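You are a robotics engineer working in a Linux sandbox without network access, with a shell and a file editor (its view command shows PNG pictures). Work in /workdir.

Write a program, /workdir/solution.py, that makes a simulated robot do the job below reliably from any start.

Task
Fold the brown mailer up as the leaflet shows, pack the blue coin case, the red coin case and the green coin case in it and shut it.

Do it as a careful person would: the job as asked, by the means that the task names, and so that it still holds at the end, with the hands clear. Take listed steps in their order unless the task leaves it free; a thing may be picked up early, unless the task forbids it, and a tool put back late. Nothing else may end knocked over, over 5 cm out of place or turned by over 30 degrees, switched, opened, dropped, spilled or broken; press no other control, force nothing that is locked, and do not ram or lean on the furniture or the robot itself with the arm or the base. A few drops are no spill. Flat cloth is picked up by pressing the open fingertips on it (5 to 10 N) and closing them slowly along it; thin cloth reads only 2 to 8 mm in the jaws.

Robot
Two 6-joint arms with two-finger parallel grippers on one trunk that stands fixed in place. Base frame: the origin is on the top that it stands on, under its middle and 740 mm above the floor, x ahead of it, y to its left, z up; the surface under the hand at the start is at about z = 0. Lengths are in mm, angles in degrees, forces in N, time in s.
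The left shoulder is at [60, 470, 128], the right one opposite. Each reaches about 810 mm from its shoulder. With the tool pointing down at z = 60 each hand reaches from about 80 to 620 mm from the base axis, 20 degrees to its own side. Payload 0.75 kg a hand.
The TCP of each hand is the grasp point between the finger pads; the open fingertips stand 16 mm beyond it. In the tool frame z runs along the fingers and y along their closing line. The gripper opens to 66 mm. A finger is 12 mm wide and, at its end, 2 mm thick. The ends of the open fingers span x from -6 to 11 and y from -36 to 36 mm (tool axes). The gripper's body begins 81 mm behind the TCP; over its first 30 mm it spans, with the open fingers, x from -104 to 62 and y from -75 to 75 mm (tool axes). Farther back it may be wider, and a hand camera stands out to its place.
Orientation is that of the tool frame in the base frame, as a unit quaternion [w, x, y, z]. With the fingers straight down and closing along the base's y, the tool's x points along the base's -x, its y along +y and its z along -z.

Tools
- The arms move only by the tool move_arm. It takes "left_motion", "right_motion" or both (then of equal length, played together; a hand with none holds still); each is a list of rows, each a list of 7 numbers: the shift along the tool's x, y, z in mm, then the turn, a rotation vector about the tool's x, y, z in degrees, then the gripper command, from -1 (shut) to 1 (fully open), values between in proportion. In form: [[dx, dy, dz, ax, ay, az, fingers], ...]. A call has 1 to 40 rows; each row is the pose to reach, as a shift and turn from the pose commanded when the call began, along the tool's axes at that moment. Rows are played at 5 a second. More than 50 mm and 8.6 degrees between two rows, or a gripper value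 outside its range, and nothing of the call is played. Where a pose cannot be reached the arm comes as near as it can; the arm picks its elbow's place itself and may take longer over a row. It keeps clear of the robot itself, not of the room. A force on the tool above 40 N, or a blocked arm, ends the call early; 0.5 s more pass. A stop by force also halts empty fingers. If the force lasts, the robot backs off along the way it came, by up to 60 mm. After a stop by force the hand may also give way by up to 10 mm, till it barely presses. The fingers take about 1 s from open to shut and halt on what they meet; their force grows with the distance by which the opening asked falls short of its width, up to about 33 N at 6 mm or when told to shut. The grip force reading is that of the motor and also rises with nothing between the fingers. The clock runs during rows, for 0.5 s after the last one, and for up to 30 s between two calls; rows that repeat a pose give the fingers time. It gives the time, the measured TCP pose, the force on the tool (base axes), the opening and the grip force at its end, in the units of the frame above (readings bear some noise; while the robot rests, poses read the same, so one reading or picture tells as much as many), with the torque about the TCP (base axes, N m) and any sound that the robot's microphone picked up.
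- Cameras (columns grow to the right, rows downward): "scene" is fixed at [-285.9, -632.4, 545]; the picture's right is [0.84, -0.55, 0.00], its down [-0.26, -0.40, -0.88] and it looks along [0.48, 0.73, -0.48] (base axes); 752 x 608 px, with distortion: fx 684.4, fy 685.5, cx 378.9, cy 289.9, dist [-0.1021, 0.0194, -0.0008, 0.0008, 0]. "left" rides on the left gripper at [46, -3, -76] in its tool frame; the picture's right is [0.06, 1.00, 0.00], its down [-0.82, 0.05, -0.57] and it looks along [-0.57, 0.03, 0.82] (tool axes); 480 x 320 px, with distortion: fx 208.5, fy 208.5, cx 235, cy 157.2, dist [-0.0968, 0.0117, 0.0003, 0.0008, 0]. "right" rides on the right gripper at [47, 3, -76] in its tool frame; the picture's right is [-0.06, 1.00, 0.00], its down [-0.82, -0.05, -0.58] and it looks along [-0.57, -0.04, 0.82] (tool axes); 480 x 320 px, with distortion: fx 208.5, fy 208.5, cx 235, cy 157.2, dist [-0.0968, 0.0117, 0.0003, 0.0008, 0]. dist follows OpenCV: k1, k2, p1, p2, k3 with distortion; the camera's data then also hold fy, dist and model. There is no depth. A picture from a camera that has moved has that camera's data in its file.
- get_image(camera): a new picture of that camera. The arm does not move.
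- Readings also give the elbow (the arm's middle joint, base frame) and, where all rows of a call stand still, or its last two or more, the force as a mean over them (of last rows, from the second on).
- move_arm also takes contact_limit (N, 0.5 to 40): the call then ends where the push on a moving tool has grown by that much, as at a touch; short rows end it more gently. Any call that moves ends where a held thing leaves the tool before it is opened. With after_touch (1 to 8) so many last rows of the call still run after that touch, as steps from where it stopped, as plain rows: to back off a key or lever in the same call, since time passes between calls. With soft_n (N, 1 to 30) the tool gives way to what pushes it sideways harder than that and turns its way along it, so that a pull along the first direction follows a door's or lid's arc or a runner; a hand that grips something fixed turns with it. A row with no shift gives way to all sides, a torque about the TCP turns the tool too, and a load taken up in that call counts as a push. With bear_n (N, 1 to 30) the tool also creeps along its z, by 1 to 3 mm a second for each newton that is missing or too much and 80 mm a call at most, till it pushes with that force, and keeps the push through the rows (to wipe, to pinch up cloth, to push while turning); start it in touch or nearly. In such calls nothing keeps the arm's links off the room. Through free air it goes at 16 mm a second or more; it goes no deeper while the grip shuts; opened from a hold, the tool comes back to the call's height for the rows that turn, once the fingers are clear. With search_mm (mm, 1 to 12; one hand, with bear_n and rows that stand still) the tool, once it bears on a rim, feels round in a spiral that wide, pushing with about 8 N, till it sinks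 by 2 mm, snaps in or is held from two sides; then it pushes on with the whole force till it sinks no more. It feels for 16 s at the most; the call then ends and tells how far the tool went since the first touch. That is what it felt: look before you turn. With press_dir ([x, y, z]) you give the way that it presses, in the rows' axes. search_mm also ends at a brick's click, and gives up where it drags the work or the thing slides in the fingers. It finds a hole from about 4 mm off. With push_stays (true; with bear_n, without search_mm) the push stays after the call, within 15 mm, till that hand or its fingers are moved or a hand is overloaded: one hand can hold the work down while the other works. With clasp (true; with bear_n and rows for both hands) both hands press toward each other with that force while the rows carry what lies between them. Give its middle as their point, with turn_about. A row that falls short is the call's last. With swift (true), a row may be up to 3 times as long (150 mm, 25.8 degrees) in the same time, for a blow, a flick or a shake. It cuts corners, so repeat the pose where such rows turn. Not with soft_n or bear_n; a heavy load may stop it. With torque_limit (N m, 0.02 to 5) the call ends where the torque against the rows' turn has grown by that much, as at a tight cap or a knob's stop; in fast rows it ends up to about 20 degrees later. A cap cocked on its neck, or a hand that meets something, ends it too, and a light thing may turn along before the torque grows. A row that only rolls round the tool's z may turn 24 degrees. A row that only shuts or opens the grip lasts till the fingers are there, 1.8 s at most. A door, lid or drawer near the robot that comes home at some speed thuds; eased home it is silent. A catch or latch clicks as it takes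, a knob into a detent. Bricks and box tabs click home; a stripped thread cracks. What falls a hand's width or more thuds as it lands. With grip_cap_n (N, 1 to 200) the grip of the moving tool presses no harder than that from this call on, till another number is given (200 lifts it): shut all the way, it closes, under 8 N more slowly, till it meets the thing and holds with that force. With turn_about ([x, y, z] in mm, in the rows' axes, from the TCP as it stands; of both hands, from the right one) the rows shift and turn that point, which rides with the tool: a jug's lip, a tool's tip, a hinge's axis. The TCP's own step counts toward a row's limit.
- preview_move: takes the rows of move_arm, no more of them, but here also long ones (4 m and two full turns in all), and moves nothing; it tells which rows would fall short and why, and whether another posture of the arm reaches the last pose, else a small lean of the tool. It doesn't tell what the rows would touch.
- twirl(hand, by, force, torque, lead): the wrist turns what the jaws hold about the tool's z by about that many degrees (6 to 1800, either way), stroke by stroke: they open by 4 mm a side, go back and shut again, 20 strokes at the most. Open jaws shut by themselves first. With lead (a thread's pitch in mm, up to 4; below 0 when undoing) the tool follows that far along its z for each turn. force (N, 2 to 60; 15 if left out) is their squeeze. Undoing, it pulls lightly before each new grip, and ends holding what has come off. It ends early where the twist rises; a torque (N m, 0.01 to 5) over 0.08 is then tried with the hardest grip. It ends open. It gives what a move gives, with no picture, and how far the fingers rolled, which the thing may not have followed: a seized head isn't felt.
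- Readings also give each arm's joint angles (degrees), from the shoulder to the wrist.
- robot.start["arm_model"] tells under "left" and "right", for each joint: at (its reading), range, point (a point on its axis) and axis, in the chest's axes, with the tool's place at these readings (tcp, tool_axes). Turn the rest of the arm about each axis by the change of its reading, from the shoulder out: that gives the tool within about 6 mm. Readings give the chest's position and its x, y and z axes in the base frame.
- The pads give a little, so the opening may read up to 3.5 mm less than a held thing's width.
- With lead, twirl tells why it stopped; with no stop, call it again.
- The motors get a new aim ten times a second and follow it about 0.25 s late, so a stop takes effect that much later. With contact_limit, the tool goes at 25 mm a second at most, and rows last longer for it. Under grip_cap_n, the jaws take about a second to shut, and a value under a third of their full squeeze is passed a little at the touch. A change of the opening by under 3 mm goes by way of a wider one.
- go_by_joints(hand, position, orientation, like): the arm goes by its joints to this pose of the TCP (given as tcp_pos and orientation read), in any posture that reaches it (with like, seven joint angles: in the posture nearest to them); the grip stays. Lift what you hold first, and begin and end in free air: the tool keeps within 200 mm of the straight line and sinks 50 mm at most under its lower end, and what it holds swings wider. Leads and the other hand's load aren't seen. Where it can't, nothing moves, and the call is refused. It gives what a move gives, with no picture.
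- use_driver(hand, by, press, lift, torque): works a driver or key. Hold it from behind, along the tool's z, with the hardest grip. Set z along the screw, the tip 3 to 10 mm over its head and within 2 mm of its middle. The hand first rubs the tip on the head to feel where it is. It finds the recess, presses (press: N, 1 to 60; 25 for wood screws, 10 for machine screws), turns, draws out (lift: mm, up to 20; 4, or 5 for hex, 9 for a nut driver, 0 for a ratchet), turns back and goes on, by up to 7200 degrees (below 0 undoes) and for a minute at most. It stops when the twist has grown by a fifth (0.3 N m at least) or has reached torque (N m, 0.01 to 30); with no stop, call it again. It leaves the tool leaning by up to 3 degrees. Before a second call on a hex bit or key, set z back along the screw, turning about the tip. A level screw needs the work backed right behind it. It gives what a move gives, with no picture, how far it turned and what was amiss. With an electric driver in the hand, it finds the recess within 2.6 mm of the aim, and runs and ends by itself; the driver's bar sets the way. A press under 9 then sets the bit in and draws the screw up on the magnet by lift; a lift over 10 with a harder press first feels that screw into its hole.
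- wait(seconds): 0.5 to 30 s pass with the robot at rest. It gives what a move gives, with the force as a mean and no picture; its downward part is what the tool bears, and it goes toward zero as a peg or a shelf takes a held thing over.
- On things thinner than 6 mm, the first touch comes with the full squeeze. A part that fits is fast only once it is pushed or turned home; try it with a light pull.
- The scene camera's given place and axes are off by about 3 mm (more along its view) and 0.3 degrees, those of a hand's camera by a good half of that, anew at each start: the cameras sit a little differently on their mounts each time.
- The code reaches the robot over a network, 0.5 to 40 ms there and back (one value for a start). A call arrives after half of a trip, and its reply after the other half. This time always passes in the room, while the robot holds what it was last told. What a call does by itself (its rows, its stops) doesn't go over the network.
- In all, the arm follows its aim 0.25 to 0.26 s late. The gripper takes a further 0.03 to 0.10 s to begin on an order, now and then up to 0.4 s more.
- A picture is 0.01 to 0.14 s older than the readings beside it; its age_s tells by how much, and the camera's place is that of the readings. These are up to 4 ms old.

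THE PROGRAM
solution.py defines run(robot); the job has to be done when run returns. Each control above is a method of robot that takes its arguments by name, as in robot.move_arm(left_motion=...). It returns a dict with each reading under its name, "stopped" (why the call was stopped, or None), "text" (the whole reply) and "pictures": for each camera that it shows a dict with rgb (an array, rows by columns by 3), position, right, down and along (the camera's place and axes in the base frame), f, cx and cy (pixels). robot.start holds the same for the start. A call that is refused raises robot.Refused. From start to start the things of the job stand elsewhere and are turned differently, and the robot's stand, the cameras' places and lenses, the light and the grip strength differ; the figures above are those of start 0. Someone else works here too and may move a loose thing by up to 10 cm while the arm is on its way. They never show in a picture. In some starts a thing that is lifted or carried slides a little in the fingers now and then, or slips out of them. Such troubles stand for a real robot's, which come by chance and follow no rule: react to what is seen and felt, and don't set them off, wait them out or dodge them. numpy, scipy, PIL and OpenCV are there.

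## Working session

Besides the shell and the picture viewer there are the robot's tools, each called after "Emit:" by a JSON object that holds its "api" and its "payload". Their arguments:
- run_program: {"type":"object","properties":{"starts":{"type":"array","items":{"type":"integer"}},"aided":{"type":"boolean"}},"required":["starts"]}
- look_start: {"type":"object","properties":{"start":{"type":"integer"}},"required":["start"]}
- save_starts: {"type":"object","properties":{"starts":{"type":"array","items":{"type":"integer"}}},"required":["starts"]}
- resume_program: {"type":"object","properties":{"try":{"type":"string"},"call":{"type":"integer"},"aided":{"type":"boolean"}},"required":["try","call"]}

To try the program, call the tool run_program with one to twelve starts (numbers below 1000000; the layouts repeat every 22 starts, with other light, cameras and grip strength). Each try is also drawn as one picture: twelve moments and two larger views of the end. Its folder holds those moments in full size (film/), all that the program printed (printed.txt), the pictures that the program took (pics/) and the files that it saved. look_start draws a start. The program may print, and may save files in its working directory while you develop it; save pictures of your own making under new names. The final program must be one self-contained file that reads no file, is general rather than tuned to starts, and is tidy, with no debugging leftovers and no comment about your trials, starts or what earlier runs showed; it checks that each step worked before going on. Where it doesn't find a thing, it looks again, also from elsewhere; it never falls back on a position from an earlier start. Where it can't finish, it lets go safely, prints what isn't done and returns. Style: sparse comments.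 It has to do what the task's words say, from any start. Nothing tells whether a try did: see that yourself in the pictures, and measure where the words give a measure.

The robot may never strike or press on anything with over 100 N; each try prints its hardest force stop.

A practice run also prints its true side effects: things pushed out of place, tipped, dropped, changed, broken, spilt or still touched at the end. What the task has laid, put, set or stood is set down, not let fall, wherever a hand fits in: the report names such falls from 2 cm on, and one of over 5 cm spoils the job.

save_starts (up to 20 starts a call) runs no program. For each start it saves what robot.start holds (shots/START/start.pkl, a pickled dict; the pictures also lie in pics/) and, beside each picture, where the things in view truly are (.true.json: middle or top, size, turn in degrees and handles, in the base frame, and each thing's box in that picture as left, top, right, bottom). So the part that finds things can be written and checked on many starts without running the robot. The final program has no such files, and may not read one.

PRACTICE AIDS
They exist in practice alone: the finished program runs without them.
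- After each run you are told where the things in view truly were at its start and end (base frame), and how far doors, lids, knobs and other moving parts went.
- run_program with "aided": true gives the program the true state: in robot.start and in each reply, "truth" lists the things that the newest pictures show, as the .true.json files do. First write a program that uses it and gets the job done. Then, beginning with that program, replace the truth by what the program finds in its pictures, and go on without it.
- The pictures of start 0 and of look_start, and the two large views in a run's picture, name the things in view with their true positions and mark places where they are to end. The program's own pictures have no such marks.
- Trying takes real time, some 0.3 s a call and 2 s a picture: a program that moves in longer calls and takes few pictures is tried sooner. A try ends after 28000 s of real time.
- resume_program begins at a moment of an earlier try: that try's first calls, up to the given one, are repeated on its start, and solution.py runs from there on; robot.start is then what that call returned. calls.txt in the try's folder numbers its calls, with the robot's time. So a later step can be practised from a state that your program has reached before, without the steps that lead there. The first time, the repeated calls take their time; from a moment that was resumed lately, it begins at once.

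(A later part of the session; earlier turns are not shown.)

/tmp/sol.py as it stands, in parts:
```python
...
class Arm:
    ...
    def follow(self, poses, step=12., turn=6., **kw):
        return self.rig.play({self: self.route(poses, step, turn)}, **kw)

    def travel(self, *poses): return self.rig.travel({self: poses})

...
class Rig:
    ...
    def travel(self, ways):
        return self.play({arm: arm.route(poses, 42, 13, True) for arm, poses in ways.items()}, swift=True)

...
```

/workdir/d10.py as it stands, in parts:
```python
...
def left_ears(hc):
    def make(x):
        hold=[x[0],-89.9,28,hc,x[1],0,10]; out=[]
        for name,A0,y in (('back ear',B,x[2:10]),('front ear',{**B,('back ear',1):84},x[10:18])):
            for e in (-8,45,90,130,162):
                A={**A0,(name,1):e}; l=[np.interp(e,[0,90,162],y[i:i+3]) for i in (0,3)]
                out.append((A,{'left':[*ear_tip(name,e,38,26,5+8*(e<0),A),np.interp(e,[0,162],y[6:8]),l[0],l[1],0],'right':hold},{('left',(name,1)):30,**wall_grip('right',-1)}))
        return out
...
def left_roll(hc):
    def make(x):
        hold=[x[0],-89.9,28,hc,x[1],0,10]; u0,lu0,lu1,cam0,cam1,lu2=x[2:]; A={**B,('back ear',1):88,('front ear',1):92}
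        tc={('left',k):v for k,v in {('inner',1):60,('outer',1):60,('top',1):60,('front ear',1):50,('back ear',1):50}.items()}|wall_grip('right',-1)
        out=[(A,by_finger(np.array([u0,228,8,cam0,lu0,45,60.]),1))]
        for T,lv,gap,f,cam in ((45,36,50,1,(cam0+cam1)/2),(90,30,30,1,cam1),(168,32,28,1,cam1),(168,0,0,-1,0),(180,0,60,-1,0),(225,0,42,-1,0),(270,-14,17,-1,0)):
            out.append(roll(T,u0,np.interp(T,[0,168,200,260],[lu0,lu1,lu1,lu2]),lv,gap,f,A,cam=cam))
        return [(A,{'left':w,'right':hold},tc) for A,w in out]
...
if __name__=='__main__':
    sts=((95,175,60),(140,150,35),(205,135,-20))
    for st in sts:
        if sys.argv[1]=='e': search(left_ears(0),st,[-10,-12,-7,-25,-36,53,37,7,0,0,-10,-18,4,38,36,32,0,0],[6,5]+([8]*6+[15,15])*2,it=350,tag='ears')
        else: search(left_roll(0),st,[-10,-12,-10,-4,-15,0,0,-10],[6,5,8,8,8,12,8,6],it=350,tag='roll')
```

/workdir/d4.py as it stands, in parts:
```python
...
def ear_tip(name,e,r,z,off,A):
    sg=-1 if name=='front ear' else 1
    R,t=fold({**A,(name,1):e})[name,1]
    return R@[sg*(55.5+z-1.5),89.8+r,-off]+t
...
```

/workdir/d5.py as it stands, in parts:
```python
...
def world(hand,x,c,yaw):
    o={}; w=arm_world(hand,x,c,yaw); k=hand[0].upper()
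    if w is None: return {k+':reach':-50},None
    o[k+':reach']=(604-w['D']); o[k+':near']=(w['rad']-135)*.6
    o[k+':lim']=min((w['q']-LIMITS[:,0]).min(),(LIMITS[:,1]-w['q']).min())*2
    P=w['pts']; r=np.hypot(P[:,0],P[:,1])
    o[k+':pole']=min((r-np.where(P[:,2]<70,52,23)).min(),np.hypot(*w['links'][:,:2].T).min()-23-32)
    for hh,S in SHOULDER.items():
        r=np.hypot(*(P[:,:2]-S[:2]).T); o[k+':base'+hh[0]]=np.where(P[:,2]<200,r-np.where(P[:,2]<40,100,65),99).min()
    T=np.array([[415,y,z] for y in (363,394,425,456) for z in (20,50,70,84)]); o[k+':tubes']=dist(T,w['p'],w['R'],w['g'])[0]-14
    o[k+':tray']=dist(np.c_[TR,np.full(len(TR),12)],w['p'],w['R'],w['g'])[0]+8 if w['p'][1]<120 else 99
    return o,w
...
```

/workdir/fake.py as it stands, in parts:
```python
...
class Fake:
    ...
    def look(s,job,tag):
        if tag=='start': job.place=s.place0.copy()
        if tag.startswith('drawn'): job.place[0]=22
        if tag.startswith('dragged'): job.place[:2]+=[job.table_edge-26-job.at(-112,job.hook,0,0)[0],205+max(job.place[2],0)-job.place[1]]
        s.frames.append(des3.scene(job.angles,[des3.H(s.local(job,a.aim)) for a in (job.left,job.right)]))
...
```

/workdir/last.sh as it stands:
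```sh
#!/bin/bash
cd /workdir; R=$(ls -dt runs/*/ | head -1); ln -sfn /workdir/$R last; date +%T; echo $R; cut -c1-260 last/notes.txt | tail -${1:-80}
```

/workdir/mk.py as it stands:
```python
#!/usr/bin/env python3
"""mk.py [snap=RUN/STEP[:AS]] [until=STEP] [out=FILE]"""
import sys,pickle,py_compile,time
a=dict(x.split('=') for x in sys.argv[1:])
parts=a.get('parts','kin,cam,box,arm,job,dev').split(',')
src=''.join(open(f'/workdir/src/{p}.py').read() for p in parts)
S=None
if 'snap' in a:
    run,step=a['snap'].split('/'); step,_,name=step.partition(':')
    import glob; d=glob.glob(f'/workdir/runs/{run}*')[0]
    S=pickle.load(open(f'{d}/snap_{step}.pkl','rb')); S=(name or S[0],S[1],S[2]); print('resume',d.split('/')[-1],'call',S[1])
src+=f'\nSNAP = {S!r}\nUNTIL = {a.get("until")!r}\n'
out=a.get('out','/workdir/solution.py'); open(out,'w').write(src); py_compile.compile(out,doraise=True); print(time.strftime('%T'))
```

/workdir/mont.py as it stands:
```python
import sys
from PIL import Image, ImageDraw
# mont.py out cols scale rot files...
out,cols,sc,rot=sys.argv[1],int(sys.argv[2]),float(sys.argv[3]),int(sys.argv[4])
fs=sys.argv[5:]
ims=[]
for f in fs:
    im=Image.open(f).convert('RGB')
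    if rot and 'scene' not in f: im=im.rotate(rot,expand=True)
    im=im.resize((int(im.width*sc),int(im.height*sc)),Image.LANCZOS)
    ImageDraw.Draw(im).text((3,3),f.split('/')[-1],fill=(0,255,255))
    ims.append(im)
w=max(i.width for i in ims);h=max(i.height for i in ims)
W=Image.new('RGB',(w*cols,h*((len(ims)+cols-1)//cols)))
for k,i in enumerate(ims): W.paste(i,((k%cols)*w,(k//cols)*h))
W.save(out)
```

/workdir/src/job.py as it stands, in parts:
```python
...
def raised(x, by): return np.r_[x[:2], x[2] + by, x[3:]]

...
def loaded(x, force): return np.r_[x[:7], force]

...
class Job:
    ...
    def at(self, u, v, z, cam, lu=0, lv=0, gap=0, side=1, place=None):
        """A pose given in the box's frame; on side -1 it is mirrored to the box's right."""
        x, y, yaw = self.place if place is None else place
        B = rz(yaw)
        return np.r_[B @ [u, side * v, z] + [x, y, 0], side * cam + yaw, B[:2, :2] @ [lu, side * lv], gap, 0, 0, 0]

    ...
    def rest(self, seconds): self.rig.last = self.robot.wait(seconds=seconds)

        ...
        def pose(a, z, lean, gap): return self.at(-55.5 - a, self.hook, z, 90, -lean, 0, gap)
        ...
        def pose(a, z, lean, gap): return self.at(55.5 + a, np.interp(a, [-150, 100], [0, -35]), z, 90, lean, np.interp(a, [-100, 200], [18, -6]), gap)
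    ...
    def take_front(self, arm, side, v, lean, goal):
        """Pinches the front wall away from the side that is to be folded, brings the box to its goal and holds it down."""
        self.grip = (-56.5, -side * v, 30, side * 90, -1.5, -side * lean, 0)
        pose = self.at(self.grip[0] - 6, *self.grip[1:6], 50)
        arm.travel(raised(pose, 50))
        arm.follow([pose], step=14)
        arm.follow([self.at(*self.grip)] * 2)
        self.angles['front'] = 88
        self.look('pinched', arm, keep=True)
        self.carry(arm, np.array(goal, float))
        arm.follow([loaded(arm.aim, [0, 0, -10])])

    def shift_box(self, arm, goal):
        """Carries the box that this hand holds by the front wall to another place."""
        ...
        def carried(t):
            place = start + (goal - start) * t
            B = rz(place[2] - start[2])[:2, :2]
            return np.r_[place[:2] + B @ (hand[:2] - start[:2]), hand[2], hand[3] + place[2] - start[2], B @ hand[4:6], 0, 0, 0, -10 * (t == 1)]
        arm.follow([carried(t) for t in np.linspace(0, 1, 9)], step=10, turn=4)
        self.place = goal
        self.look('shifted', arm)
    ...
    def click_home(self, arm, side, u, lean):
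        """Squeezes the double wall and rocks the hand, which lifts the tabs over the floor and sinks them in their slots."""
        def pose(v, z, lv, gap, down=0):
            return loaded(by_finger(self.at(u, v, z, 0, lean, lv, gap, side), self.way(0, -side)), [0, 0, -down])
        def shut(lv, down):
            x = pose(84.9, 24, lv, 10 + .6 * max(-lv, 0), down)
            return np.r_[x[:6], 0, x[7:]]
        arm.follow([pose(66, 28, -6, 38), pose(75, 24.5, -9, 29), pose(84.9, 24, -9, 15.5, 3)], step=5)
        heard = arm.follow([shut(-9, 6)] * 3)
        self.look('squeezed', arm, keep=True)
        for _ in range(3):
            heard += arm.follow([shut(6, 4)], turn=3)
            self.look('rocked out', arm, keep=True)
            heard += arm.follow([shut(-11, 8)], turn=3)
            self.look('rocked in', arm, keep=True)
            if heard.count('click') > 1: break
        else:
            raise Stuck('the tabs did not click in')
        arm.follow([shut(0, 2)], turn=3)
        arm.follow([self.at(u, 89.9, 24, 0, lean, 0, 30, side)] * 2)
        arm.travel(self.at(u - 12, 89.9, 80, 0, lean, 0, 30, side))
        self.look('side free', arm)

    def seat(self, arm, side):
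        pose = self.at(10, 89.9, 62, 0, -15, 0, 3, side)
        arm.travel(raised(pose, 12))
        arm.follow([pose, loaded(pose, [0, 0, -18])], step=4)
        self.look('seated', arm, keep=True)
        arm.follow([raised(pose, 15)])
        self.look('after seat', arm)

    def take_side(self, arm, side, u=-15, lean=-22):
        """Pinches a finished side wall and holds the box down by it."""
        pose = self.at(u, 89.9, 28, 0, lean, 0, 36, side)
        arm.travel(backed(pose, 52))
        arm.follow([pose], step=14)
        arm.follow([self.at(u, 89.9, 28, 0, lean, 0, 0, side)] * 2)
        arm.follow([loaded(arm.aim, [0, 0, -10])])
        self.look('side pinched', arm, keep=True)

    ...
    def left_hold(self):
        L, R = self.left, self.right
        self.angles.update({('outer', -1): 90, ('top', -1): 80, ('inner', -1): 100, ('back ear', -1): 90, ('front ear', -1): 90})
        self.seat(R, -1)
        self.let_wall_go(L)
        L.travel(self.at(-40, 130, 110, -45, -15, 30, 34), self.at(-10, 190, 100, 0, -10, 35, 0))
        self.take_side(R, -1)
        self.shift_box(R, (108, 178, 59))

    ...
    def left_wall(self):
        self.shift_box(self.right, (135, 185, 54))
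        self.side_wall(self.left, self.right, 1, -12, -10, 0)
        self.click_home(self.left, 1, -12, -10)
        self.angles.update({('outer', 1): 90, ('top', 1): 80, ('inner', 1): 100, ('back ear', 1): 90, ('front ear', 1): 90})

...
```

Emit:
{"api": "resume_program", "payload": {"try": "044_start7", "call": 189, "aided": true}}

```text
start 7: the program ran to its end; ended at 241 s after 28 calls; force stops 0; side effects: sale mailer right inner is still touched; picture: runs/045_start7/film.png
truly, at the start (base frame, mm): brown mailer middle [127.0, 150.0, 2.0], turned -85.0 degrees; blue coin case middle [214.0, -195.0, 12.0], turned 118.0 degrees; brown mailer inside top [131.0, 151.0, 3.0], turned -85.0 degrees; red coin case middle [137.0, -232.0, 12.0], turned 110.0 degrees; green coin case middle [60.0, -268.0, 12.0], turned 121.0 degrees; brown mailer right lid wing middle [305.0, 63.0, 2.0], turned to -0.0 degrees (shut 90.0, open 0.0); brown mailer right back ear middle [221.0, 44.0, 2.0], turned to -0.0 degrees (shut 90.0, open 0.0); brown tray middle [460.0, -230.0, 15.0], turned -90.0 degrees; brown mailer right wall top middle [142.0, -4.0, 2.0], turned to -0.0 degrees (shut 90.0, open 0.0); brown mailer right outer wall middle [139.0, 28.0, 2.0], turned to 0.0 degrees (shut 90.0, open 0.0); brown mailer right inner wall middle [145.0, -35.0, 2.0], turned to -0.0 degrees (shut 90.0, open 0.0); brown mailer lid middle [294.0, 166.0, 2.0], turned to 0.4 degrees (shut 90.0, open 0.0); brown mailer back wall middle [212.0, 158.0, 2.0], turned to 0.2 degrees (shut 90.0, open 0.0); red cloth middle [432.0, 130.0, 10.0], its own corners [[385.0, 322.0, 1.0], [374.0, -63.0, 1.0], [503.0, -63.0, 1.0], [478.0, 325.0, 2.0]], 41% lying open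; brown mailer tuck flap middle [373.0, 173.0, 3.0], turned to 0.1 degrees (shut 90.0, open 0.0); grey goods tray middle [137.0, -232.0, 6.0], turned 115.0 degrees
truly, at the end (base frame, mm): brown mailer middle [78.0, 223.0, 2.0], turned -35.0 degrees; blue coin case middle [214.0, -195.0, 12.0], turned 118.0 degrees; brown mailer inside top [80.0, 226.0, 3.0], turned -35.0 degrees; red coin case middle [137.0, -232.0, 12.0], turned 110.0 degrees; green coin case middle [60.0, -268.0, 12.0], turned 121.0 degrees; brown mailer right inner wall middle [205.0, 134.0, 31.0], turned to 83.2 degrees (shut 90.0, open 0.0); brown mailer left lid wing middle [29.0, 332.0, 114.0], turned to 0.0 degrees (shut 90.0, open 0.0); brown mailer right wall top middle [205.0, 134.0, 2.0], turned to 13.9 degrees (shut 90.0, open 0.0); brown mailer right front ear middle [133.0, 134.0, 35.0], turned to 75.5 degrees (shut 90.0, open 0.0); brown mailer right outer wall middle [178.0, 153.0, 1.0], turned to -0.2 degrees (shut 90.0, open 0.0); brown mailer right back ear middle [177.0, 197.0, 32.0], turned to 75.5 degrees (shut 90.0, open 0.0); brown mailer left back ear middle [21.0, 340.0, 29.0], turned to -10.2 degrees (shut 90.0, open 0.0); brown mailer left outer wall middle [-22.0, 293.0, 2.0], turned to 0.5 degrees (shut 90.0, open 0.0); brown mailer left front ear middle [-53.0, 235.0, 27.0], turned to -6.1 degrees (shut 90.0, open 0.0); brown mailer left wall top middle [-49.0, 312.0, 2.0], turned to 0.5 degrees (shut 90.0, open 0.0); brown mailer right lid wing middle [198.0, 214.0, 114.0], turned to 0.0 degrees (shut 90.0, open 0.0)
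truly, parts that move: brown mailer right lid wing turns from 90 (shut) to 0 (open) degrees: -0 at the start, -0 to -0 on the way, 0 at the end; brown mailer right back ear turns from 90 (shut) to 0 (open) degrees: -0 at the start, -0 to 91.5 on the way, 75.5 at the end; brown mailer right wall top turns from 90 (shut) to 0 (open) degrees: -0 at the start, -0 to 80.1 on the way, 13.9 at the end; brown mailer right outer wall turns from 90 (shut) to 0 (open) degrees: 0 at the start, -0.2 to 90.6 on the way, -0.2 at the end; brown mailer right inner wall turns from 90 (shut) to 0 (open) degrees: -0 at the start, -0 to 119.4 on the way, 83.2 at the end; brown mailer lid turns from 90 (shut) to 0 (open) degrees: 0.4 at the start, 0.4 to 9 on the way, 8.8 at the end; brown mailer back wall turns from 90 (shut) to 0 (open) degrees: 0.2 at the start, 0.2 to 83.9 on the way, 83.9 at the end; brown mailer tuck flap turns from 90 (shut) to 0 (open) degrees: 0.1 at the start, 0.1 to 0.1 on the way, 0.1 at the end
ERROR
```

```bash
cd /workdir && ./last.sh 120 | grep -v " tip" | cut -c1-220
```

```text
01:56:09
runs/045_start7/
== right_click 189 215.2
[192] squeezed t=217.8 [146.0, 173.0, 2.0] -40.0 0 back=83.5 front=86.9 Lfront ear=-6.1 Louter=0.8 Rback ear=90.0 Rfront ear=90.0 Rinner=111.4 Router=90.4 Rtop=68.6
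[194] rocked out t=219.3 [146.0, 173.0, 2.0] -40.0 0 back=83.5 front=86.9 Lfront ear=-6.1 Louter=0.8 Rback ear=89.9 Rfront ear=89.9 Rinner=119.4 Router=90.4 Rtop=60.2
   # 195 heard: click, click
[196] rocked in t=221.1 [146.0, 172.0, 2.0] -41.0 0 back=83.5 front=86.9 Lfront ear=-6.1 Louter=0.8 Rback ear=90.0 Rfront ear=90.0 Rinner=100.2 Router=90.4 Rtop=80.1
[200] side free t=224.6 [146.0, 171.0, 2.0] -41.0 0 front=87.1 Lfront ear=-6.1 Louter=0.8 lid=8.9 Rback ear=83.2 Rfront ear=89.3 Rinner=64.1 Router=51.5 Rtop=43.4
== left_hold 200 224.6
[203] seated t=227.6 [146.0, 171.0, 2.0] -41.0 0 front=87.0 Lfront ear=-6.1 Louter=0.8 lid=8.9 Rback ear=82.2 Rfront ear=89.3 Rinner=71.0 Router=48.4 Rtop=48.1
[205] after seat t=228.5 [146.0, 171.0, 2.0] -41.0 0 front=87.0 Lfront ear=-6.1 Louter=0.8 lid=8.9 Rback ear=80.8 Rfront ear=89.3 Rinner=64.1 Router=47.8 Rtop=43.4
[213] side pinched t=239.5 [123.0, 193.0, 30.0] -36.0 18 Lback ear=-10.2 Lfront ear=-6.1 Rback ear=75.5 Rfront ear=55.8 Rinner=67.9 Router=17.6 Rtop=56.7
[215] shifted t=241.3 [78.0, 223.0, 2.0] -35.0 0 Lback ear=-10.2 Lfront ear=-6.1 Rback ear=75.5 Rfront ear=75.5 Rinner=83.2 Rtop=13.9
== left_ears 215 241.3
Traceback (most recent call last):
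  File "solution.py", line 835, in run
    getattr(job, s)()
    ~~~~~~~~~~~~~~~^^
  File "solution.py", line 754, in left_ears
    self.left.travel(self.at(40, 205, 80, 4, -8, 48, 0))
    ~~~~~~~~~~~~~~~~^^^^^^^^^^^^^^^^^^^^^^^^^^^^^^^^^^^^
  File "solution.py", line 258, in travel
    def travel(self, *poses): return self.rig.travel({self: poses})
                                     ~~~~~~~~~~~~~~~^^^^^^^^^^^^^^^
  File "solution.py", line 317, in travel
    return self.play({arm: arm.route(poses, 42, 13, True) for arm, poses in ways.items()}, swift=True)
           ~~~~~~~~~^^^^^^^^^^^^^^^^^^^^^^^^^^^^^^^^^^^^^^^^^^^^^^^^^^^^^^^^^^^^^^^^^^^^^^^^^^^^^^^^^^
  File "solution.py", line 321, in play
    cmds = {arm: self.even(arm.cmd, arm.commands(r, steady), *longest) for arm, r in rows.items()}
                                    ~~~~~~~~~~~~^^^^^^^^^^^
  File "solution.py", line 246, in commands
    qs.append(self.solve(x, qs[-1]))
              ~~~~~~~~~~^^^^^^^^^^^
  File "solution.py", line 215, in solve
    raise Stuck(f'the {self.hand} arm cannot reach {np.round(x[:6])}')
<run_path>.Stuck: the left arm cannot reach [-67. 373.  80.  59. -44.  21.]

[217] error t=241.3 [78.0, 223.0, 2.0] -35.0 0 Lback ear=-10.2 lid=8.8 Rback ear=75.5 Rfront ear=75.5 Rinner=83.2 Rtop=13.9
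```

```bash
cd /workdir && python3 - <<'E'
s=open('src/job.py').read()
s=s.replace("""        arm.follow([shut(0, 2)], turn=3)
        arm.follow([self.at(u, 89.9, 24, 0, lean, 0, 30, side)] * 2)
        arm.travel(self.at(u - 12, 89.9, 80, 0, lean, 0, 30, side))
""","""        arm.follow([np.r_[arm.aim[:6], 24, arm.aim[7:]]] * 2)
        arm.follow([self.at(u, 89.9, 26, 0, lean, 0, 34, side)])
        arm.travel(self.at(u - 12, 89.9, 80, 0, lean, 0, 34, side))
""").replace("shut(6, 4)","shut(3, 4)").replace("shut(-11, 8)","shut(-12, 8)")
s=s.replace("pose = self.at(10, 89.9, 62, 0, -15, 0, 3, side)","pose = self.at(5, 89.9, 62, 0, -17, 0, 3, side)")
s=s.replace("""        self.look('seated', arm, keep=True)
        arm.follow([raised(pose, 15)])
        self.look('after seat', arm)
""","""        self.rest(2)
        self.look('seated', arm, keep=True)
        arm.follow([raised(pose, 15)])
        self.look('after seat', arm)
        self.need('right inner wall' if side < 0 else 'left inner wall', 80)
""")
open('src/job.py','w').write(s)
E
./mk.py snap=044/right_click
```

```text
resume 044_start7 call 189
01:56:27
```

Emit:
{"api": "resume_program", "payload": {"try": "044_start7", "call": 189, "aided": true}}

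```text
start 7: the program ran to its end; ended at 245 s after 31 calls; force stops 0; side effects: sale mailer right side is still touched; sale mailer right inner is still touched; picture: runs/046_start7/film.png
truly, at the start (base frame, mm): brown mailer middle [127.0, 150.0, 2.0], turned -85.0 degrees; blue coin case middle [214.0, -195.0, 12.0], turned 118.0 degrees; brown mailer inside top [131.0, 151.0, 3.0], turned -85.0 degrees; red coin case middle [137.0, -232.0, 12.0], turned 110.0 degrees; green coin case middle [60.0, -268.0, 12.0], turned 121.0 degrees; brown mailer right lid wing middle [305.0, 63.0, 2.0], turned to -0.0 degrees (shut 90.0, open 0.0); brown mailer right back ear middle [221.0, 44.0, 2.0], turned to -0.0 degrees (shut 90.0, open 0.0); brown tray middle [460.0, -230.0, 15.0], turned -90.0 degrees; brown mailer right wall top middle [142.0, -4.0, 2.0], turned to -0.0 degrees (shut 90.0, open 0.0); brown mailer right outer wall middle [139.0, 28.0, 2.0], turned to 0.0 degrees (shut 90.0, open 0.0); brown mailer right inner wall middle [145.0, -35.0, 2.0], turned to -0.0 degrees (shut 90.0, open 0.0); brown mailer lid middle [294.0, 166.0, 2.0], turned to 0.4 degrees (shut 90.0, open 0.0); brown mailer back wall middle [212.0, 158.0, 2.0], turned to 0.2 degrees (shut 90.0, open 0.0); red cloth middle [432.0, 130.0, 10.0], its own corners [[385.0, 322.0, 1.0], [374.0, -63.0, 1.0], [503.0, -63.0, 1.0], [478.0, 325.0, 2.0]], 41% lying open; brown mailer tuck flap middle [373.0, 173.0, 3.0], turned to 0.1 degrees (shut 90.0, open 0.0); grey goods tray middle [137.0, -232.0, 6.0], turned 115.0 degrees
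truly, at the end (base frame, mm): brown mailer middle [119.0, 173.0, 2.0], turned -34.0 degrees; blue coin case middle [214.0, -195.0, 12.0], turned 118.0 degrees; brown mailer inside top [121.0, 177.0, 3.0], turned -34.0 degrees; red coin case middle [137.0, -232.0, 12.0], turned 110.0 degrees; green coin case middle [60.0, -268.0, 12.0], turned 121.0 degrees; brown mailer right wall top middle [193.0, 124.0, 60.0], turned to 78.0 degrees (shut 90.0, open 0.0); brown mailer right inner wall middle [191.0, 125.0, 32.0], turned to 102.3 degrees (shut 90.0, open 0.0); brown mailer right outer wall middle [196.0, 122.0, 31.0], turned to 90.4 degrees (shut 90.0, open 0.0); brown mailer left inner wall middle [-36.0, 277.0, 3.0], turned to 0.5 degrees (shut 90.0, open 0.0); brown mailer left back ear middle [59.0, 289.0, 29.0], turned to -10.2 degrees (shut 90.0, open 0.0); brown mailer left wall top middle [-10.0, 260.0, 2.0], turned to 0.7 degrees (shut 90.0, open 0.0); brown mailer front wall middle [87.0, 126.0, 30.0], turned to 86.8 degrees (shut 90.0, open 0.0); brown mailer right lid wing middle [238.0, 165.0, 114.0], turned to 0.0 degrees (shut 90.0, open 0.0); brown mailer left lid wing middle [67.0, 281.0, 114.0], turned to 0.0 degrees (shut 90.0, open 0.0); brown mailer left outer wall middle [17.0, 242.0, 2.0], turned to 0.3 degrees (shut 90.0, open 0.0); brown mailer back wall middle [152.0, 222.0, 31.0], turned to 83.6 degrees (shut 90.0, open 0.0)
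truly, parts that move: brown mailer right lid wing turns from 90 (shut) to 0 (open) degrees: -0 at the start, -0 to -0 on the way, 0 at the end; brown mailer right back ear turns from 90 (shut) to 0 (open) degrees: -0 at the start, -0 to 89.7 on the way, 89.7 at the end; brown mailer right wall top turns from 90 (shut) to 0 (open) degrees: -0 at the start, -0 to 79.6 on the way, 78 at the end; brown mailer right outer wall turns from 90 (shut) to 0 (open) degrees: 0 at the start, 0 to 90.4 on the way, 90.4 at the end; brown mailer right inner wall turns from 90 (shut) to 0 (open) degrees: -0 at the start, -0 to 119.3 on the way, 102.3 at the end; brown mailer lid turns from 90 (shut) to 0 (open) degrees: 0.4 at the start, 0.4 to 8.9 on the way, 8.8 at the end; brown mailer back wall turns from 90 (shut) to 0 (open) degrees: 0.2 at the start, 0.2 to 83.6 on the way, 83.6 at the end; brown mailer tuck flap turns from 90 (shut) to 0 (open) degrees: 0.1 at the start, 0.1 to 0.1 on the way, 0.1 at the end
ERROR
```

```bash
cd /workdir && ./last.sh 120 | grep -v " tip" | cut -c1-220
```

```text
01:58:39
runs/046_start7/
== right_click 189 215.2
[192] squeezed t=218.0 [146.0, 173.0, 2.0] -40.0 0 back=83.6 front=86.8 Lback ear=-10.2 Lfront ear=-6.1 Louter=0.8 lid=8.9 Rinner=111.3 Router=90.4 Rtop=68.7
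[194] rocked out t=219.3 [146.0, 173.0, 2.0] -40.0 0 back=83.6 front=86.8 Lback ear=-10.2 Lfront ear=-6.1 Louter=0.8 lid=8.9 Rinner=119.3 Router=90.4 Rtop=60.3
   # 195 heard: click, click
[196] rocked in t=220.8 [146.0, 173.0, 2.0] -41.0 0 back=83.6 front=86.8 Lback ear=-10.2 Lfront ear=-6.1 Louter=0.8 lid=8.9 Rinner=100.8 Router=90.4 Rtop=79.6
[200] side free t=224.8 [146.0, 173.0, 2.0] -40.0 0 back=83.6 front=86.8 Lback ear=-10.2 Lfront ear=-6.1 Louter=0.8 lid=8.9 Rinner=100.8 Router=89.6 Rtop=78.3
== left_hold 200 224.8
[204] seated t=229.9 [146.0, 173.0, 2.0] -40.0 0 back=83.6 front=86.8 Lfront ear=-6.1 Louter=0.8 lid=8.9 Rback ear=89.5 Rinner=100.8 Router=89.6 Rtop=78.3
[206] after seat t=230.8 [146.0, 173.0, 2.0] -40.0 0 front=86.8 Lback ear=-10.2 Lfront ear=-6.1 Louter=0.8 lid=8.9 Rback ear=89.4 Rinner=100.8 Router=89.6 Rtop=78.3
[214] side pinched t=241.5 [152.0, 170.0, 2.0] -41.0 0 back=83.6 front=86.8 Lfront ear=-6.1 Rfront ear=89.7 Rinner=102.2 Router=90.1 Rtop=78.1
[216] shifted t=242.8 [119.0, 173.0, 2.0] -34.0 0 back=83.6 front=86.8 Lback ear=-10.2 Rfront ear=90.0 Rinner=102.3 Router=90.4 Rtop=78.0
== left_ears 216 242.8
   # 218 left hand out of reach, approached as far as the arm can: row 3 (row 3: the arm would meet the robot's body; short by 29.0 mm and 2.0 degrees)
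Traceback (most recent call last):
  File "solution.py", line 837, in run
    getattr(job, s)()
    ~~~~~~~~~~~~~~~^^
  File "solution.py", line 757, in left_ears
    self.ear(self.left, 'back ear', 1, (4, 4, 5))
    ~~~~~~~~^^^^^^^^^^^^^^^^^^^^^^^^^^^^^^^^^^^^^
  File "solution.py", line 617, in ear
    arm.travel(*[] if back else [self.at(-20, 165, 85, .7 * cams[0], -15, 30, 0, side)], pose(-8, 85, 13))
    ~~~~~~~~~~^^^^^^^^^^^^^^^^^^^^^^^^^^^^^^^^^^^^^^^^^^^^^^^^^^^^^^^^^^^^^^^^^^^^^^^^^^^^^^^^^^^^^^^^^^^^
  File "solution.py", line 258, in travel
    def travel(self, *poses): return self.rig.travel({self: poses})
                                     ~~~~~~~~~~~~~~~^^^^^^^^^^^^^^^
  File "solution.py", line 317, in travel
    return self.play({arm: arm.route(poses, 42, 13, True) for arm, poses in ways.items()}, swift=True)
           ~~~~~~~~~^^^^^^^^^^^^^^^^^^^^^^^^^^^^^^^^^^^^^^^^^^^^^^^^^^^^^^^^^^^^^^^^^^^^^^^^^^^^^^^^^^
  File "solution.py", line 335, in play
    raise Stuck(str(self.last['stopped'] or 'out of reach'))
<run_path>.Stuck: out of reach

[220] error t=245.3 [119.0, 173.0, 2.0] -34.0 0 back=83.6 front=86.8 Lback ear=-10.2 lid=8.8 Rfront ear=90.0 Rinner=102.3 Router=90.4 Rtop=78.0
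```

```bash
cd /workdir && grep -A2 -E "^\[(200|204|206|214|216|220)\]" last/notes.txt | cut -c1-160; python3 - <<'E'
import pickle
L=pickle.load(open('/workdir/last/log.pkl','rb'))
for name,kw,r in L[-5:]:
    if name=='move_arm':
        print(r['text'].replace('\n',' | ')[:620]); print()
E
python3 mont.py v/a.png 3 1 0 $(ls last/pics/*right.png | tail -6 | head -5) last/pics/$(ls last/pics | grep left.png | tail -1)
```

```text
[200] side free t=224.8 [146.0, 173.0, 2.0] -40.0 0 back=83.6 front=86.8 Lback ear=-10.2 Lfront ear=-6.1 Louter=0.8 lid=8.9 Rinner=100.8 Router=89.6 Rtop=78.3
       l tip [-63.5  51.8  29.4] miss [ 0.2  0.6 -0.6] F [3.2 2.7 6.9] gap 2.1 shift [ 0.   0.  -3.1]
       r tip [-21.5 -88.5  79.1] miss [ 0.5  1.4 -0.9] F [-0.4 -0.8 -4.8] gap 33.6 shift [ 2.   0.  -7.1]
--
[204] seated t=229.9 [146.0, 173.0, 2.0] -40.0 0 back=83.6 front=86.8 Lfront ear=-6.1 Louter=0.8 lid=8.9 Rback ear=89.5 Rinner=100.8 Router=89.6 Rtop=78.3
       l tip [-61.9  54.5  29.4] miss [ 0.2  0.5 -0.6] F [3.1 2.2 7.8] gap 2.1 shift [ 0.   0.  -3.1]
       r tip [  3.2 -91.8  57.7] miss [-1.8 -1.9 -4.3] F [ 4.3  3.5 19.8] gap 2.4 shift [ 2.   0.  -7.1]
[206] after seat t=230.8 [146.0, 173.0, 2.0] -40.0 0 front=86.8 Lback ear=-10.2 Lfront ear=-6.1 Louter=0.8 lid=8.9 Rback ear=89.4 Rinner=100.8 Router=89.6 Rtop=
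       l tip [-62.   54.4  29.4] miss [ 0.1  0.4 -0.6] F [2.6 2.8 7.4] gap 2.1 shift [ 0.   0.  -3.1]
       r tip [  7.2 -92.8  79.7] miss [ 2.2 -2.9  2.7] F [-1.  -0.3 -5.1] gap 2.3 shift [ 2.   0.  -7.1]
[214] side pinched t=241.5 [152.0, 170.0, 2.0] -41.0 0 back=83.6 front=86.8 Lfront ear=-6.1 Rfront ear=89.7 Rinner=102.2 Router=90.1 Rtop=78.1
       l tip [ -8.  188.4 100.7] miss [ 2.  -1.6  0.7] F [-3.7  0.7 -1.2] gap 0.1 shift [ 0.   0.  -3.1]
       r tip [-12.4 -90.8  29.4] miss [ 2.6 -0.9  1.4] F [ 3.4  3.7 14.5] gap 8.4 shift [ 2.   0.  -7.1]
[216] shifted t=242.8 [119.0, 173.0, 2.0] -34.0 0 back=83.6 front=86.8 Lback ear=-10.2 Rfront ear=90.0 Rinner=102.3 Router=90.4 Rtop=78.0
       l tip [ 37.  152.2 100.6] miss [ 1.9 -1.9  0.6] F [-4.8  0.8 -1.6] gap 0.1 shift [ 0.   0.  -3.1]
       r tip [-14.3 -96.4  30. ] miss [ 0.7 -6.5  2. ] F [-11.2  -7.    7.7] gap 8.4 shift [ 2.   0.  -7.1]
--
[220] error t=245.3 [119.0, 173.0, 2.0] -34.0 0 back=83.6 front=86.8 Lback ear=-10.2 lid=8.8 Rfront ear=90.0 Rinner=102.3 Router=90.4 Rtop=78.0
       l tip [ 60.9 187.4  48.9] miss [0. 0. 0.] F [-2.3  1.   2.9] gap 0.1 shift [ 0.   0.  -3.1]
       r tip [-11.1 -84.8  30. ] miss [ 1.2 -6.1  2. ] F [-9.1 -7.2  7.8] gap 8.4 shift [ 2.   0.  -7.1]
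t: 244.2 | left_tcp_pos: [-40.3, 322.2, 94.0] | left_orientation: [0.336, 0.789, 0.455, 0.237] | left_ft_force: [6.7, 1.6, -0.6] | left_wrist_torque: [0.0, 0.12, -0.12] | left_finger_gap: 0.1 | left_grasp_force: 25.5 | left_joint angles: [160.2, -5.1, 0.0, 138.4, -31.8, 86.3, 53.9] | left_elbow: [28.7, 457.7, 431.9] | right_tcp_pos: [176.7, 109.2, 51.0] | right_orientation: [-0.092, 0.858, 0.476, 0.17] | right_ft_force: [1.2, -12.2, 7.6] | right_wrist_torque: [0.29, -0.01, -0.06] | right_finger_gap: 8.4 | right_grasp_force: 33.4 | right_joint angles: [81.6, 38.8, 0.0, 68.5, -11.1, 52.7, -151.4] | right_elbow: [95

t: 245.3 | left_tcp_pos: [-14.8, 331.3, 61.8] | left_orientation: [0.353, 0.781, 0.452, 0.247] | left_ft_force: [-2.1, -1.3, 2.9] | left_wrist_torque: [0.02, -0.16, 0.1] | left_finger_gap: 0.1 | left_grasp_force: 26.3 | left_joint angles: [161.3, -1.6, 0.0, 145.5, -33.1, 79.9, 60.6] | left_elbow: [9.9, 455.1, 430.5] | left hand out of reach, approached as far as the arm can: row 3 (row 3: the arm would meet the robot's body; short by 29.0 mm and 2.0 degrees) | right_tcp_pos: [176.6, 109.3, 51.0] | right_orientation: [-0.093, 0.857, 0.477, 0.17] | right_ft_force: [0.9, -11.6, 7.8] | right_wrist_torque: [0.27, -0.0
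```

View /workdir/v/a.png

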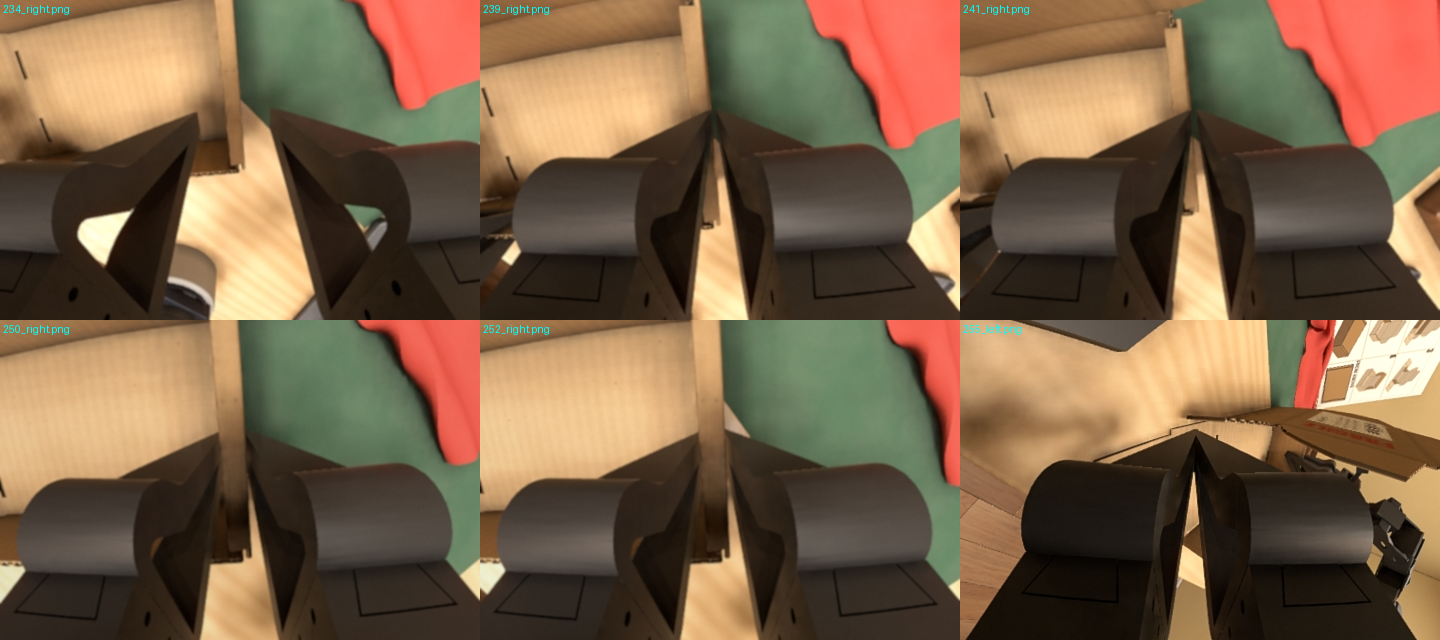

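View /workdir/last/film.png

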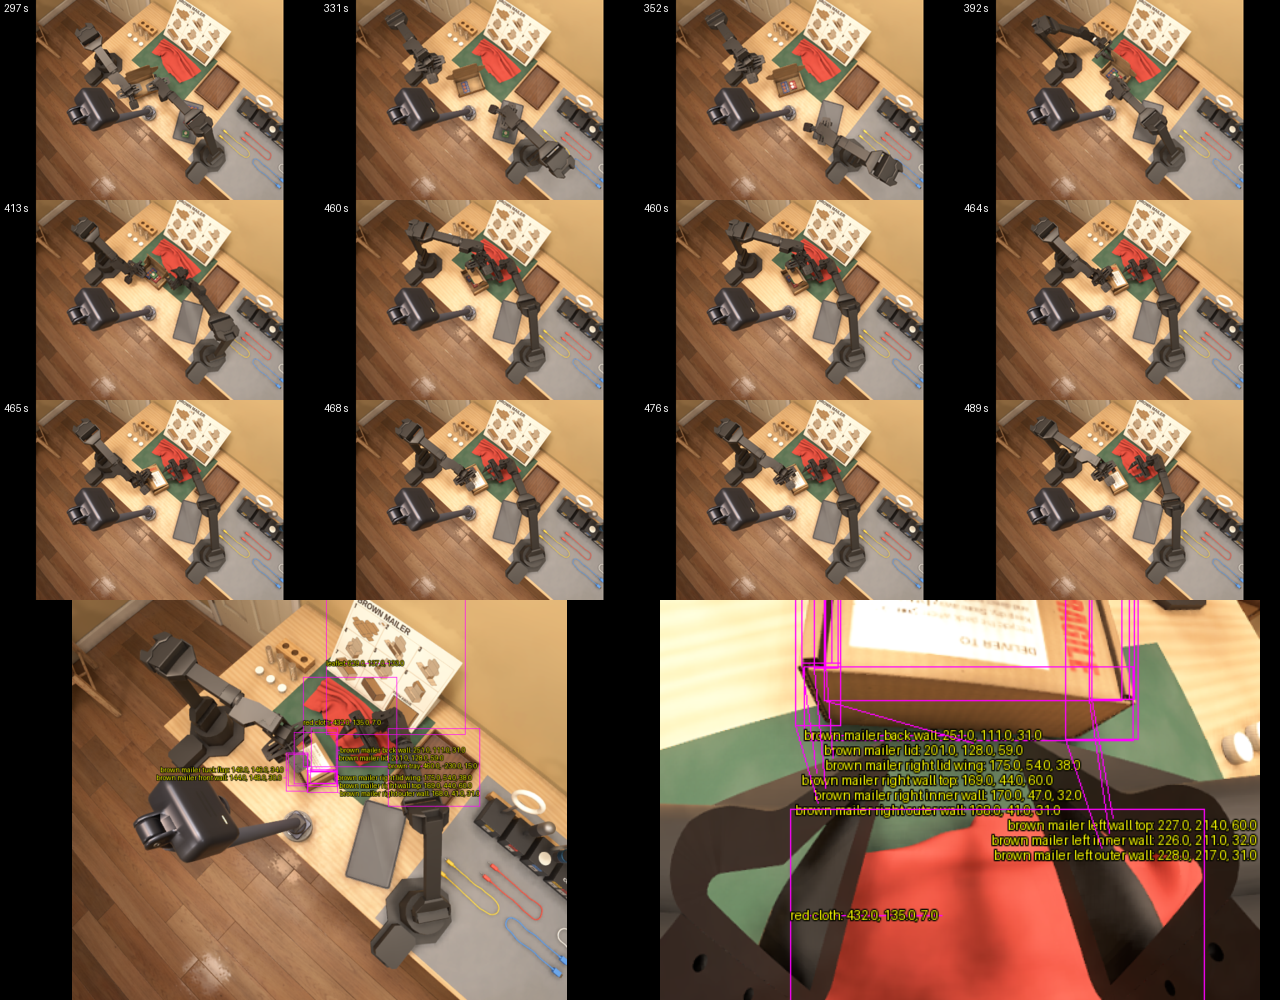

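```bash
cd /workdir && sed -i 's/r-np.where(P\[:,2\]<40,100,65),99).min()/r-np.where(P[:,2]<40,125,105),99).min()/' d5.py des3.py && python3 - <<'E'
s=open('d10.py').read()
s=s.replace("for e in (-8,45,90,130,162):","for e,r in ((-8,80),(-8,38),(45,38),(90,38),(130,38),(162,38)):").replace("ear_tip(name,e,38,26","ear_tip(name,e,r,26")
s=s.replace("sts=((95,175,60),(140,150,35),(205,135,-20))","sts=((95,150,66),(120,150,66))")
s=s.replace("[-10,-12,-7,-25,-36,53,37,7,0,0,-10,-18,4,38,36,32,0,0],[6,5]+([8]*6+[15,15])*2,it=350","[-15,-22,-8,-25,-36,53,35,9,4,5,-9,-16,6,38,37,31,5,-5],[2,3]+([2]*6+[8,8])*2,it=250")
s=s.replace("[-10,-12,-10,-4,-15,0,0,-10],[6,5,8,8,8,12,8,6],it=350","[-15,-22,-12,-4,-18,0,0,-10],[2,3,2,2,2,4,4,2],it=250").replace("(270,-14,17,-1,0)","(270,-12,17,-1,0)")
open('d10.py','w').write(s)
E
(python3 d10.py e) > /tmp/e.txt 2>&1 & (python3 d10.py r) > /tmp/r.txt 2>&1; wait; cat /tmp/e.txt /tmp/r.txt
```

```text
ears score -2.1 station [116. 165.  64.] [-15. -22.  -8. -26. -37.  53.  35.   9.   2.   1.  -8. -16.   8.  38.  37.  31.   5.  -5.] 
      L:front/f-1=9@11 hands/rail=11@5 R:front/f-1=12@0 L:wingL/cam=14@5 L:lid/cam=15@5 L:front earL/rail=16@4 L:back/f-1=16@5 L:front/rail=16@5 L:wingL/rail=16@1
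ears score -2.5 station [114. 156.  61.] [-16. -21.  -8. -25. -36.  52.  35.  11.   6.   1.  -9. -16.   8.  37.  37.  32.   8.  -7.] 
      L:front/f-1=10@11 R:front/f-1=12@0 L:wingL/cam=13@5 L:lid/cam=13@5 hands/rail=13@5 L:wingL/rail=14@2 L:basel=15@0 L:back/f-1=15@5 L:front earL/rail=16@4
roll score 3.3 station [165. 159.  53.] [-14. -19. -13.  -4. -18.   0.   1. -10.] 
      hands/rail=8@7 R:front/f-1=14@0 L:front/f1=17@7 L:lid/cam=22@7 L:wingL/cam=22@7 L:front/f-1=25@6 L:tuck/cam=27@2 L:table=28@0 L:front earL/f-1=31@7
roll score 3.3 station [157. 175.  54.] [-14. -20. -13.  -4. -17.   1.   1. -10.] 
      hands/rail=8@7 R:front/f-1=14@0 L:front/f1=17@7 L:lid/cam=22@7 L:wingL/cam=23@7 L:front/f-1=25@6 L:tuck/cam=27@2 L:table=28@0 L:front earL/f-1=31@7
```

```bash
cd /workdir && python3 - <<'E'
s=open('src/job.py').read()
s=s.replace("self.shift_box(R, (108, 178, 59))","self.shift_box(R, (110, 152, 64))").replace("        self.shift_box(self.right, (135, 185, 54))\n","")
s=s.replace("def take_side(self, arm, side, u=-15, lean=-22):","def take_side(self, arm, side, u=-13, lean=-21):")
s=s.replace("""        arm.follow([loaded(arm.aim, [0, 0, -10])])
        self.look('side pinched', arm, keep=True)""","""        arm.follow([loaded(np.r_[arm.aim[:2], arm.pose[2], arm.aim[3:]], [0, 0, -10])])
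        self.look('side pinched', arm)""")
s=s.replace("""hand[2], hand[3] + place[2] - start[2], B @ hand[4:6], 0, 0, 0, -10 * (t == 1)]
        arm.follow([carried(t) for t in np.linspace(0, 1, 9)], step=10, turn=4)
""","""hand[2] + 2, hand[3] + place[2] - start[2], B @ hand[4:6], 0, 0, 0, 0]
        arm.follow([carried(t) for t in np.linspace(0, 1, 9)], step=10, turn=4)
        arm.follow([loaded(raised(arm.aim, -2), [0, 0, -10])])
""")
s=s.replace("        self.seat(R, -1)\n","        R.shift += [4, -3.5, 0]\n        self.seat(R, -1)\n")
open('src/job.py','w').write(s)
E
python3 fake.py snap=044/right_click lim=12 | tail -40;  ./mk.py snap=044/right_click
```

```text
  t=8 seat<left_hold swift n=4 R:topR/f-1=9@3 R:innerR/f-1=9@3 R:outerR/f-1=10@3
ERROR
== right_click 189 0.0
== left_hold 196 7.9
Traceback (most recent call last):
  File "<string>", line 838, in run
  File "<string>", line 751, in left_hold
  File "<string>", line 708, in seat
  File "<string>", line 818, in dev_need
Stuck: right inner wall did not fold


resume 044_start7 call 189
02:00:40
```

Emit:
{"api": "resume_program", "payload": {"try": "044_start7", "call": 189, "aided": true}}

```text
start 7: the program ran to its end; ended at 297 s after 77 calls; force stops 0; side effects: sale mailer right side is still touched; sale mailer right inner is still touched; picture: runs/047_start7/film.png
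truly, at the start (base frame, mm): brown mailer middle [127.0, 150.0, 2.0], turned -85.0 degrees; blue coin case middle [214.0, -195.0, 12.0], turned 118.0 degrees; brown mailer inside top [131.0, 151.0, 3.0], turned -85.0 degrees; red coin case middle [137.0, -232.0, 12.0], turned 110.0 degrees; green coin case middle [60.0, -268.0, 12.0], turned 121.0 degrees; brown mailer right lid wing middle [305.0, 63.0, 2.0], turned to -0.0 degrees (shut 90.0, open 0.0); brown mailer right back ear middle [221.0, 44.0, 2.0], turned to -0.0 degrees (shut 90.0, open 0.0); brown tray middle [460.0, -230.0, 15.0], turned -90.0 degrees; brown mailer right wall top middle [142.0, -4.0, 2.0], turned to -0.0 degrees (shut 90.0, open 0.0); brown mailer right outer wall middle [139.0, 28.0, 2.0], turned to 0.0 degrees (shut 90.0, open 0.0); brown mailer right inner wall middle [145.0, -35.0, 2.0], turned to -0.0 degrees (shut 90.0, open 0.0); brown mailer lid middle [294.0, 166.0, 2.0], turned to 0.4 degrees (shut 90.0, open 0.0); brown mailer back wall middle [212.0, 158.0, 2.0], turned to 0.2 degrees (shut 90.0, open 0.0); red cloth middle [432.0, 130.0, 10.0], its own corners [[385.0, 322.0, 1.0], [374.0, -63.0, 1.0], [503.0, -63.0, 1.0], [478.0, 325.0, 2.0]], 41% lying open; brown mailer tuck flap middle [373.0, 173.0, 3.0], turned to 0.1 degrees (shut 90.0, open 0.0); grey goods tray middle [137.0, -232.0, 6.0], turned 115.0 degrees
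truly, at the end (base frame, mm): brown mailer middle [109.0, 149.0, 2.0], turned -26.0 degrees; blue coin case middle [214.0, -195.0, 12.0], turned 118.0 degrees; brown mailer inside top [110.0, 153.0, 3.0], turned -26.0 degrees; red coin case middle [137.0, -232.0, 12.0], turned 110.0 degrees; green coin case middle [60.0, -268.0, 12.0], turned 121.0 degrees; brown mailer right front ear middle [175.0, 80.0, 31.0], turned to 89.9 degrees (shut 90.0, open 0.0); brown mailer right wall top middle [189.0, 110.0, 60.0], turned to 80.8 degrees (shut 90.0, open 0.0); brown mailer right inner wall middle [186.0, 111.0, 32.0], turned to 99.6 degrees (shut 90.0, open 0.0); brown mailer right outer wall middle [192.0, 108.0, 31.0], turned to 90.4 degrees (shut 90.0, open 0.0); brown mailer left wall top middle [28.0, 189.0, 60.0], turned to 79.2 degrees (shut 90.0, open 0.0); brown mailer right back ear middle [204.0, 140.0, 31.0], turned to 89.9 degrees (shut 90.0, open 0.0); brown mailer left front ear middle [13.0, 160.0, 31.0], turned to 89.5 degrees (shut 90.0, open 0.0); brown mailer left inner wall middle [31.0, 187.0, 32.0], turned to 100.0 degrees (shut 90.0, open 0.0); brown mailer left outer wall middle [25.0, 191.0, 31.0], turned to 89.6 degrees (shut 90.0, open 0.0); brown mailer left lid wing middle [42.0, 247.0, 114.0], turned to 0.0 degrees (shut 90.0, open 0.0); brown mailer front wall middle [83.0, 98.0, 30.0], turned to 86.5 degrees (shut 90.0, open 0.0)
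truly, parts that move: brown mailer right lid wing turns from 90 (shut) to 0 (open) degrees: -0 at the start, -0 to -0 on the way, 0 at the end; brown mailer right back ear turns from 90 (shut) to 0 (open) degrees: -0 at the start, -0 to 90 on the way, 89.9 at the end; brown mailer right wall top turns from 90 (shut) to 0 (open) degrees: -0 at the start, -0 to 81.9 on the way, 80.8 at the end; brown mailer right outer wall turns from 90 (shut) to 0 (open) degrees: 0 at the start, 0 to 90.4 on the way, 90.4 at the end; brown mailer right inner wall turns from 90 (shut) to 0 (open) degrees: -0 at the start, -0 to 119.4 on the way, 99.6 at the end; brown mailer lid turns from 90 (shut) to 0 (open) degrees: 0.4 at the start, 0.4 to 8.9 on the way, 8.8 at the end; brown mailer back wall turns from 90 (shut) to 0 (open) degrees: 0.2 at the start, 0.2 to 83.6 on the way, 83.5 at the end; brown mailer tuck flap turns from 90 (shut) to 0 (open) degrees: 0.1 at the start, 0.1 to 0.1 on the way, 0.1 at the end
```

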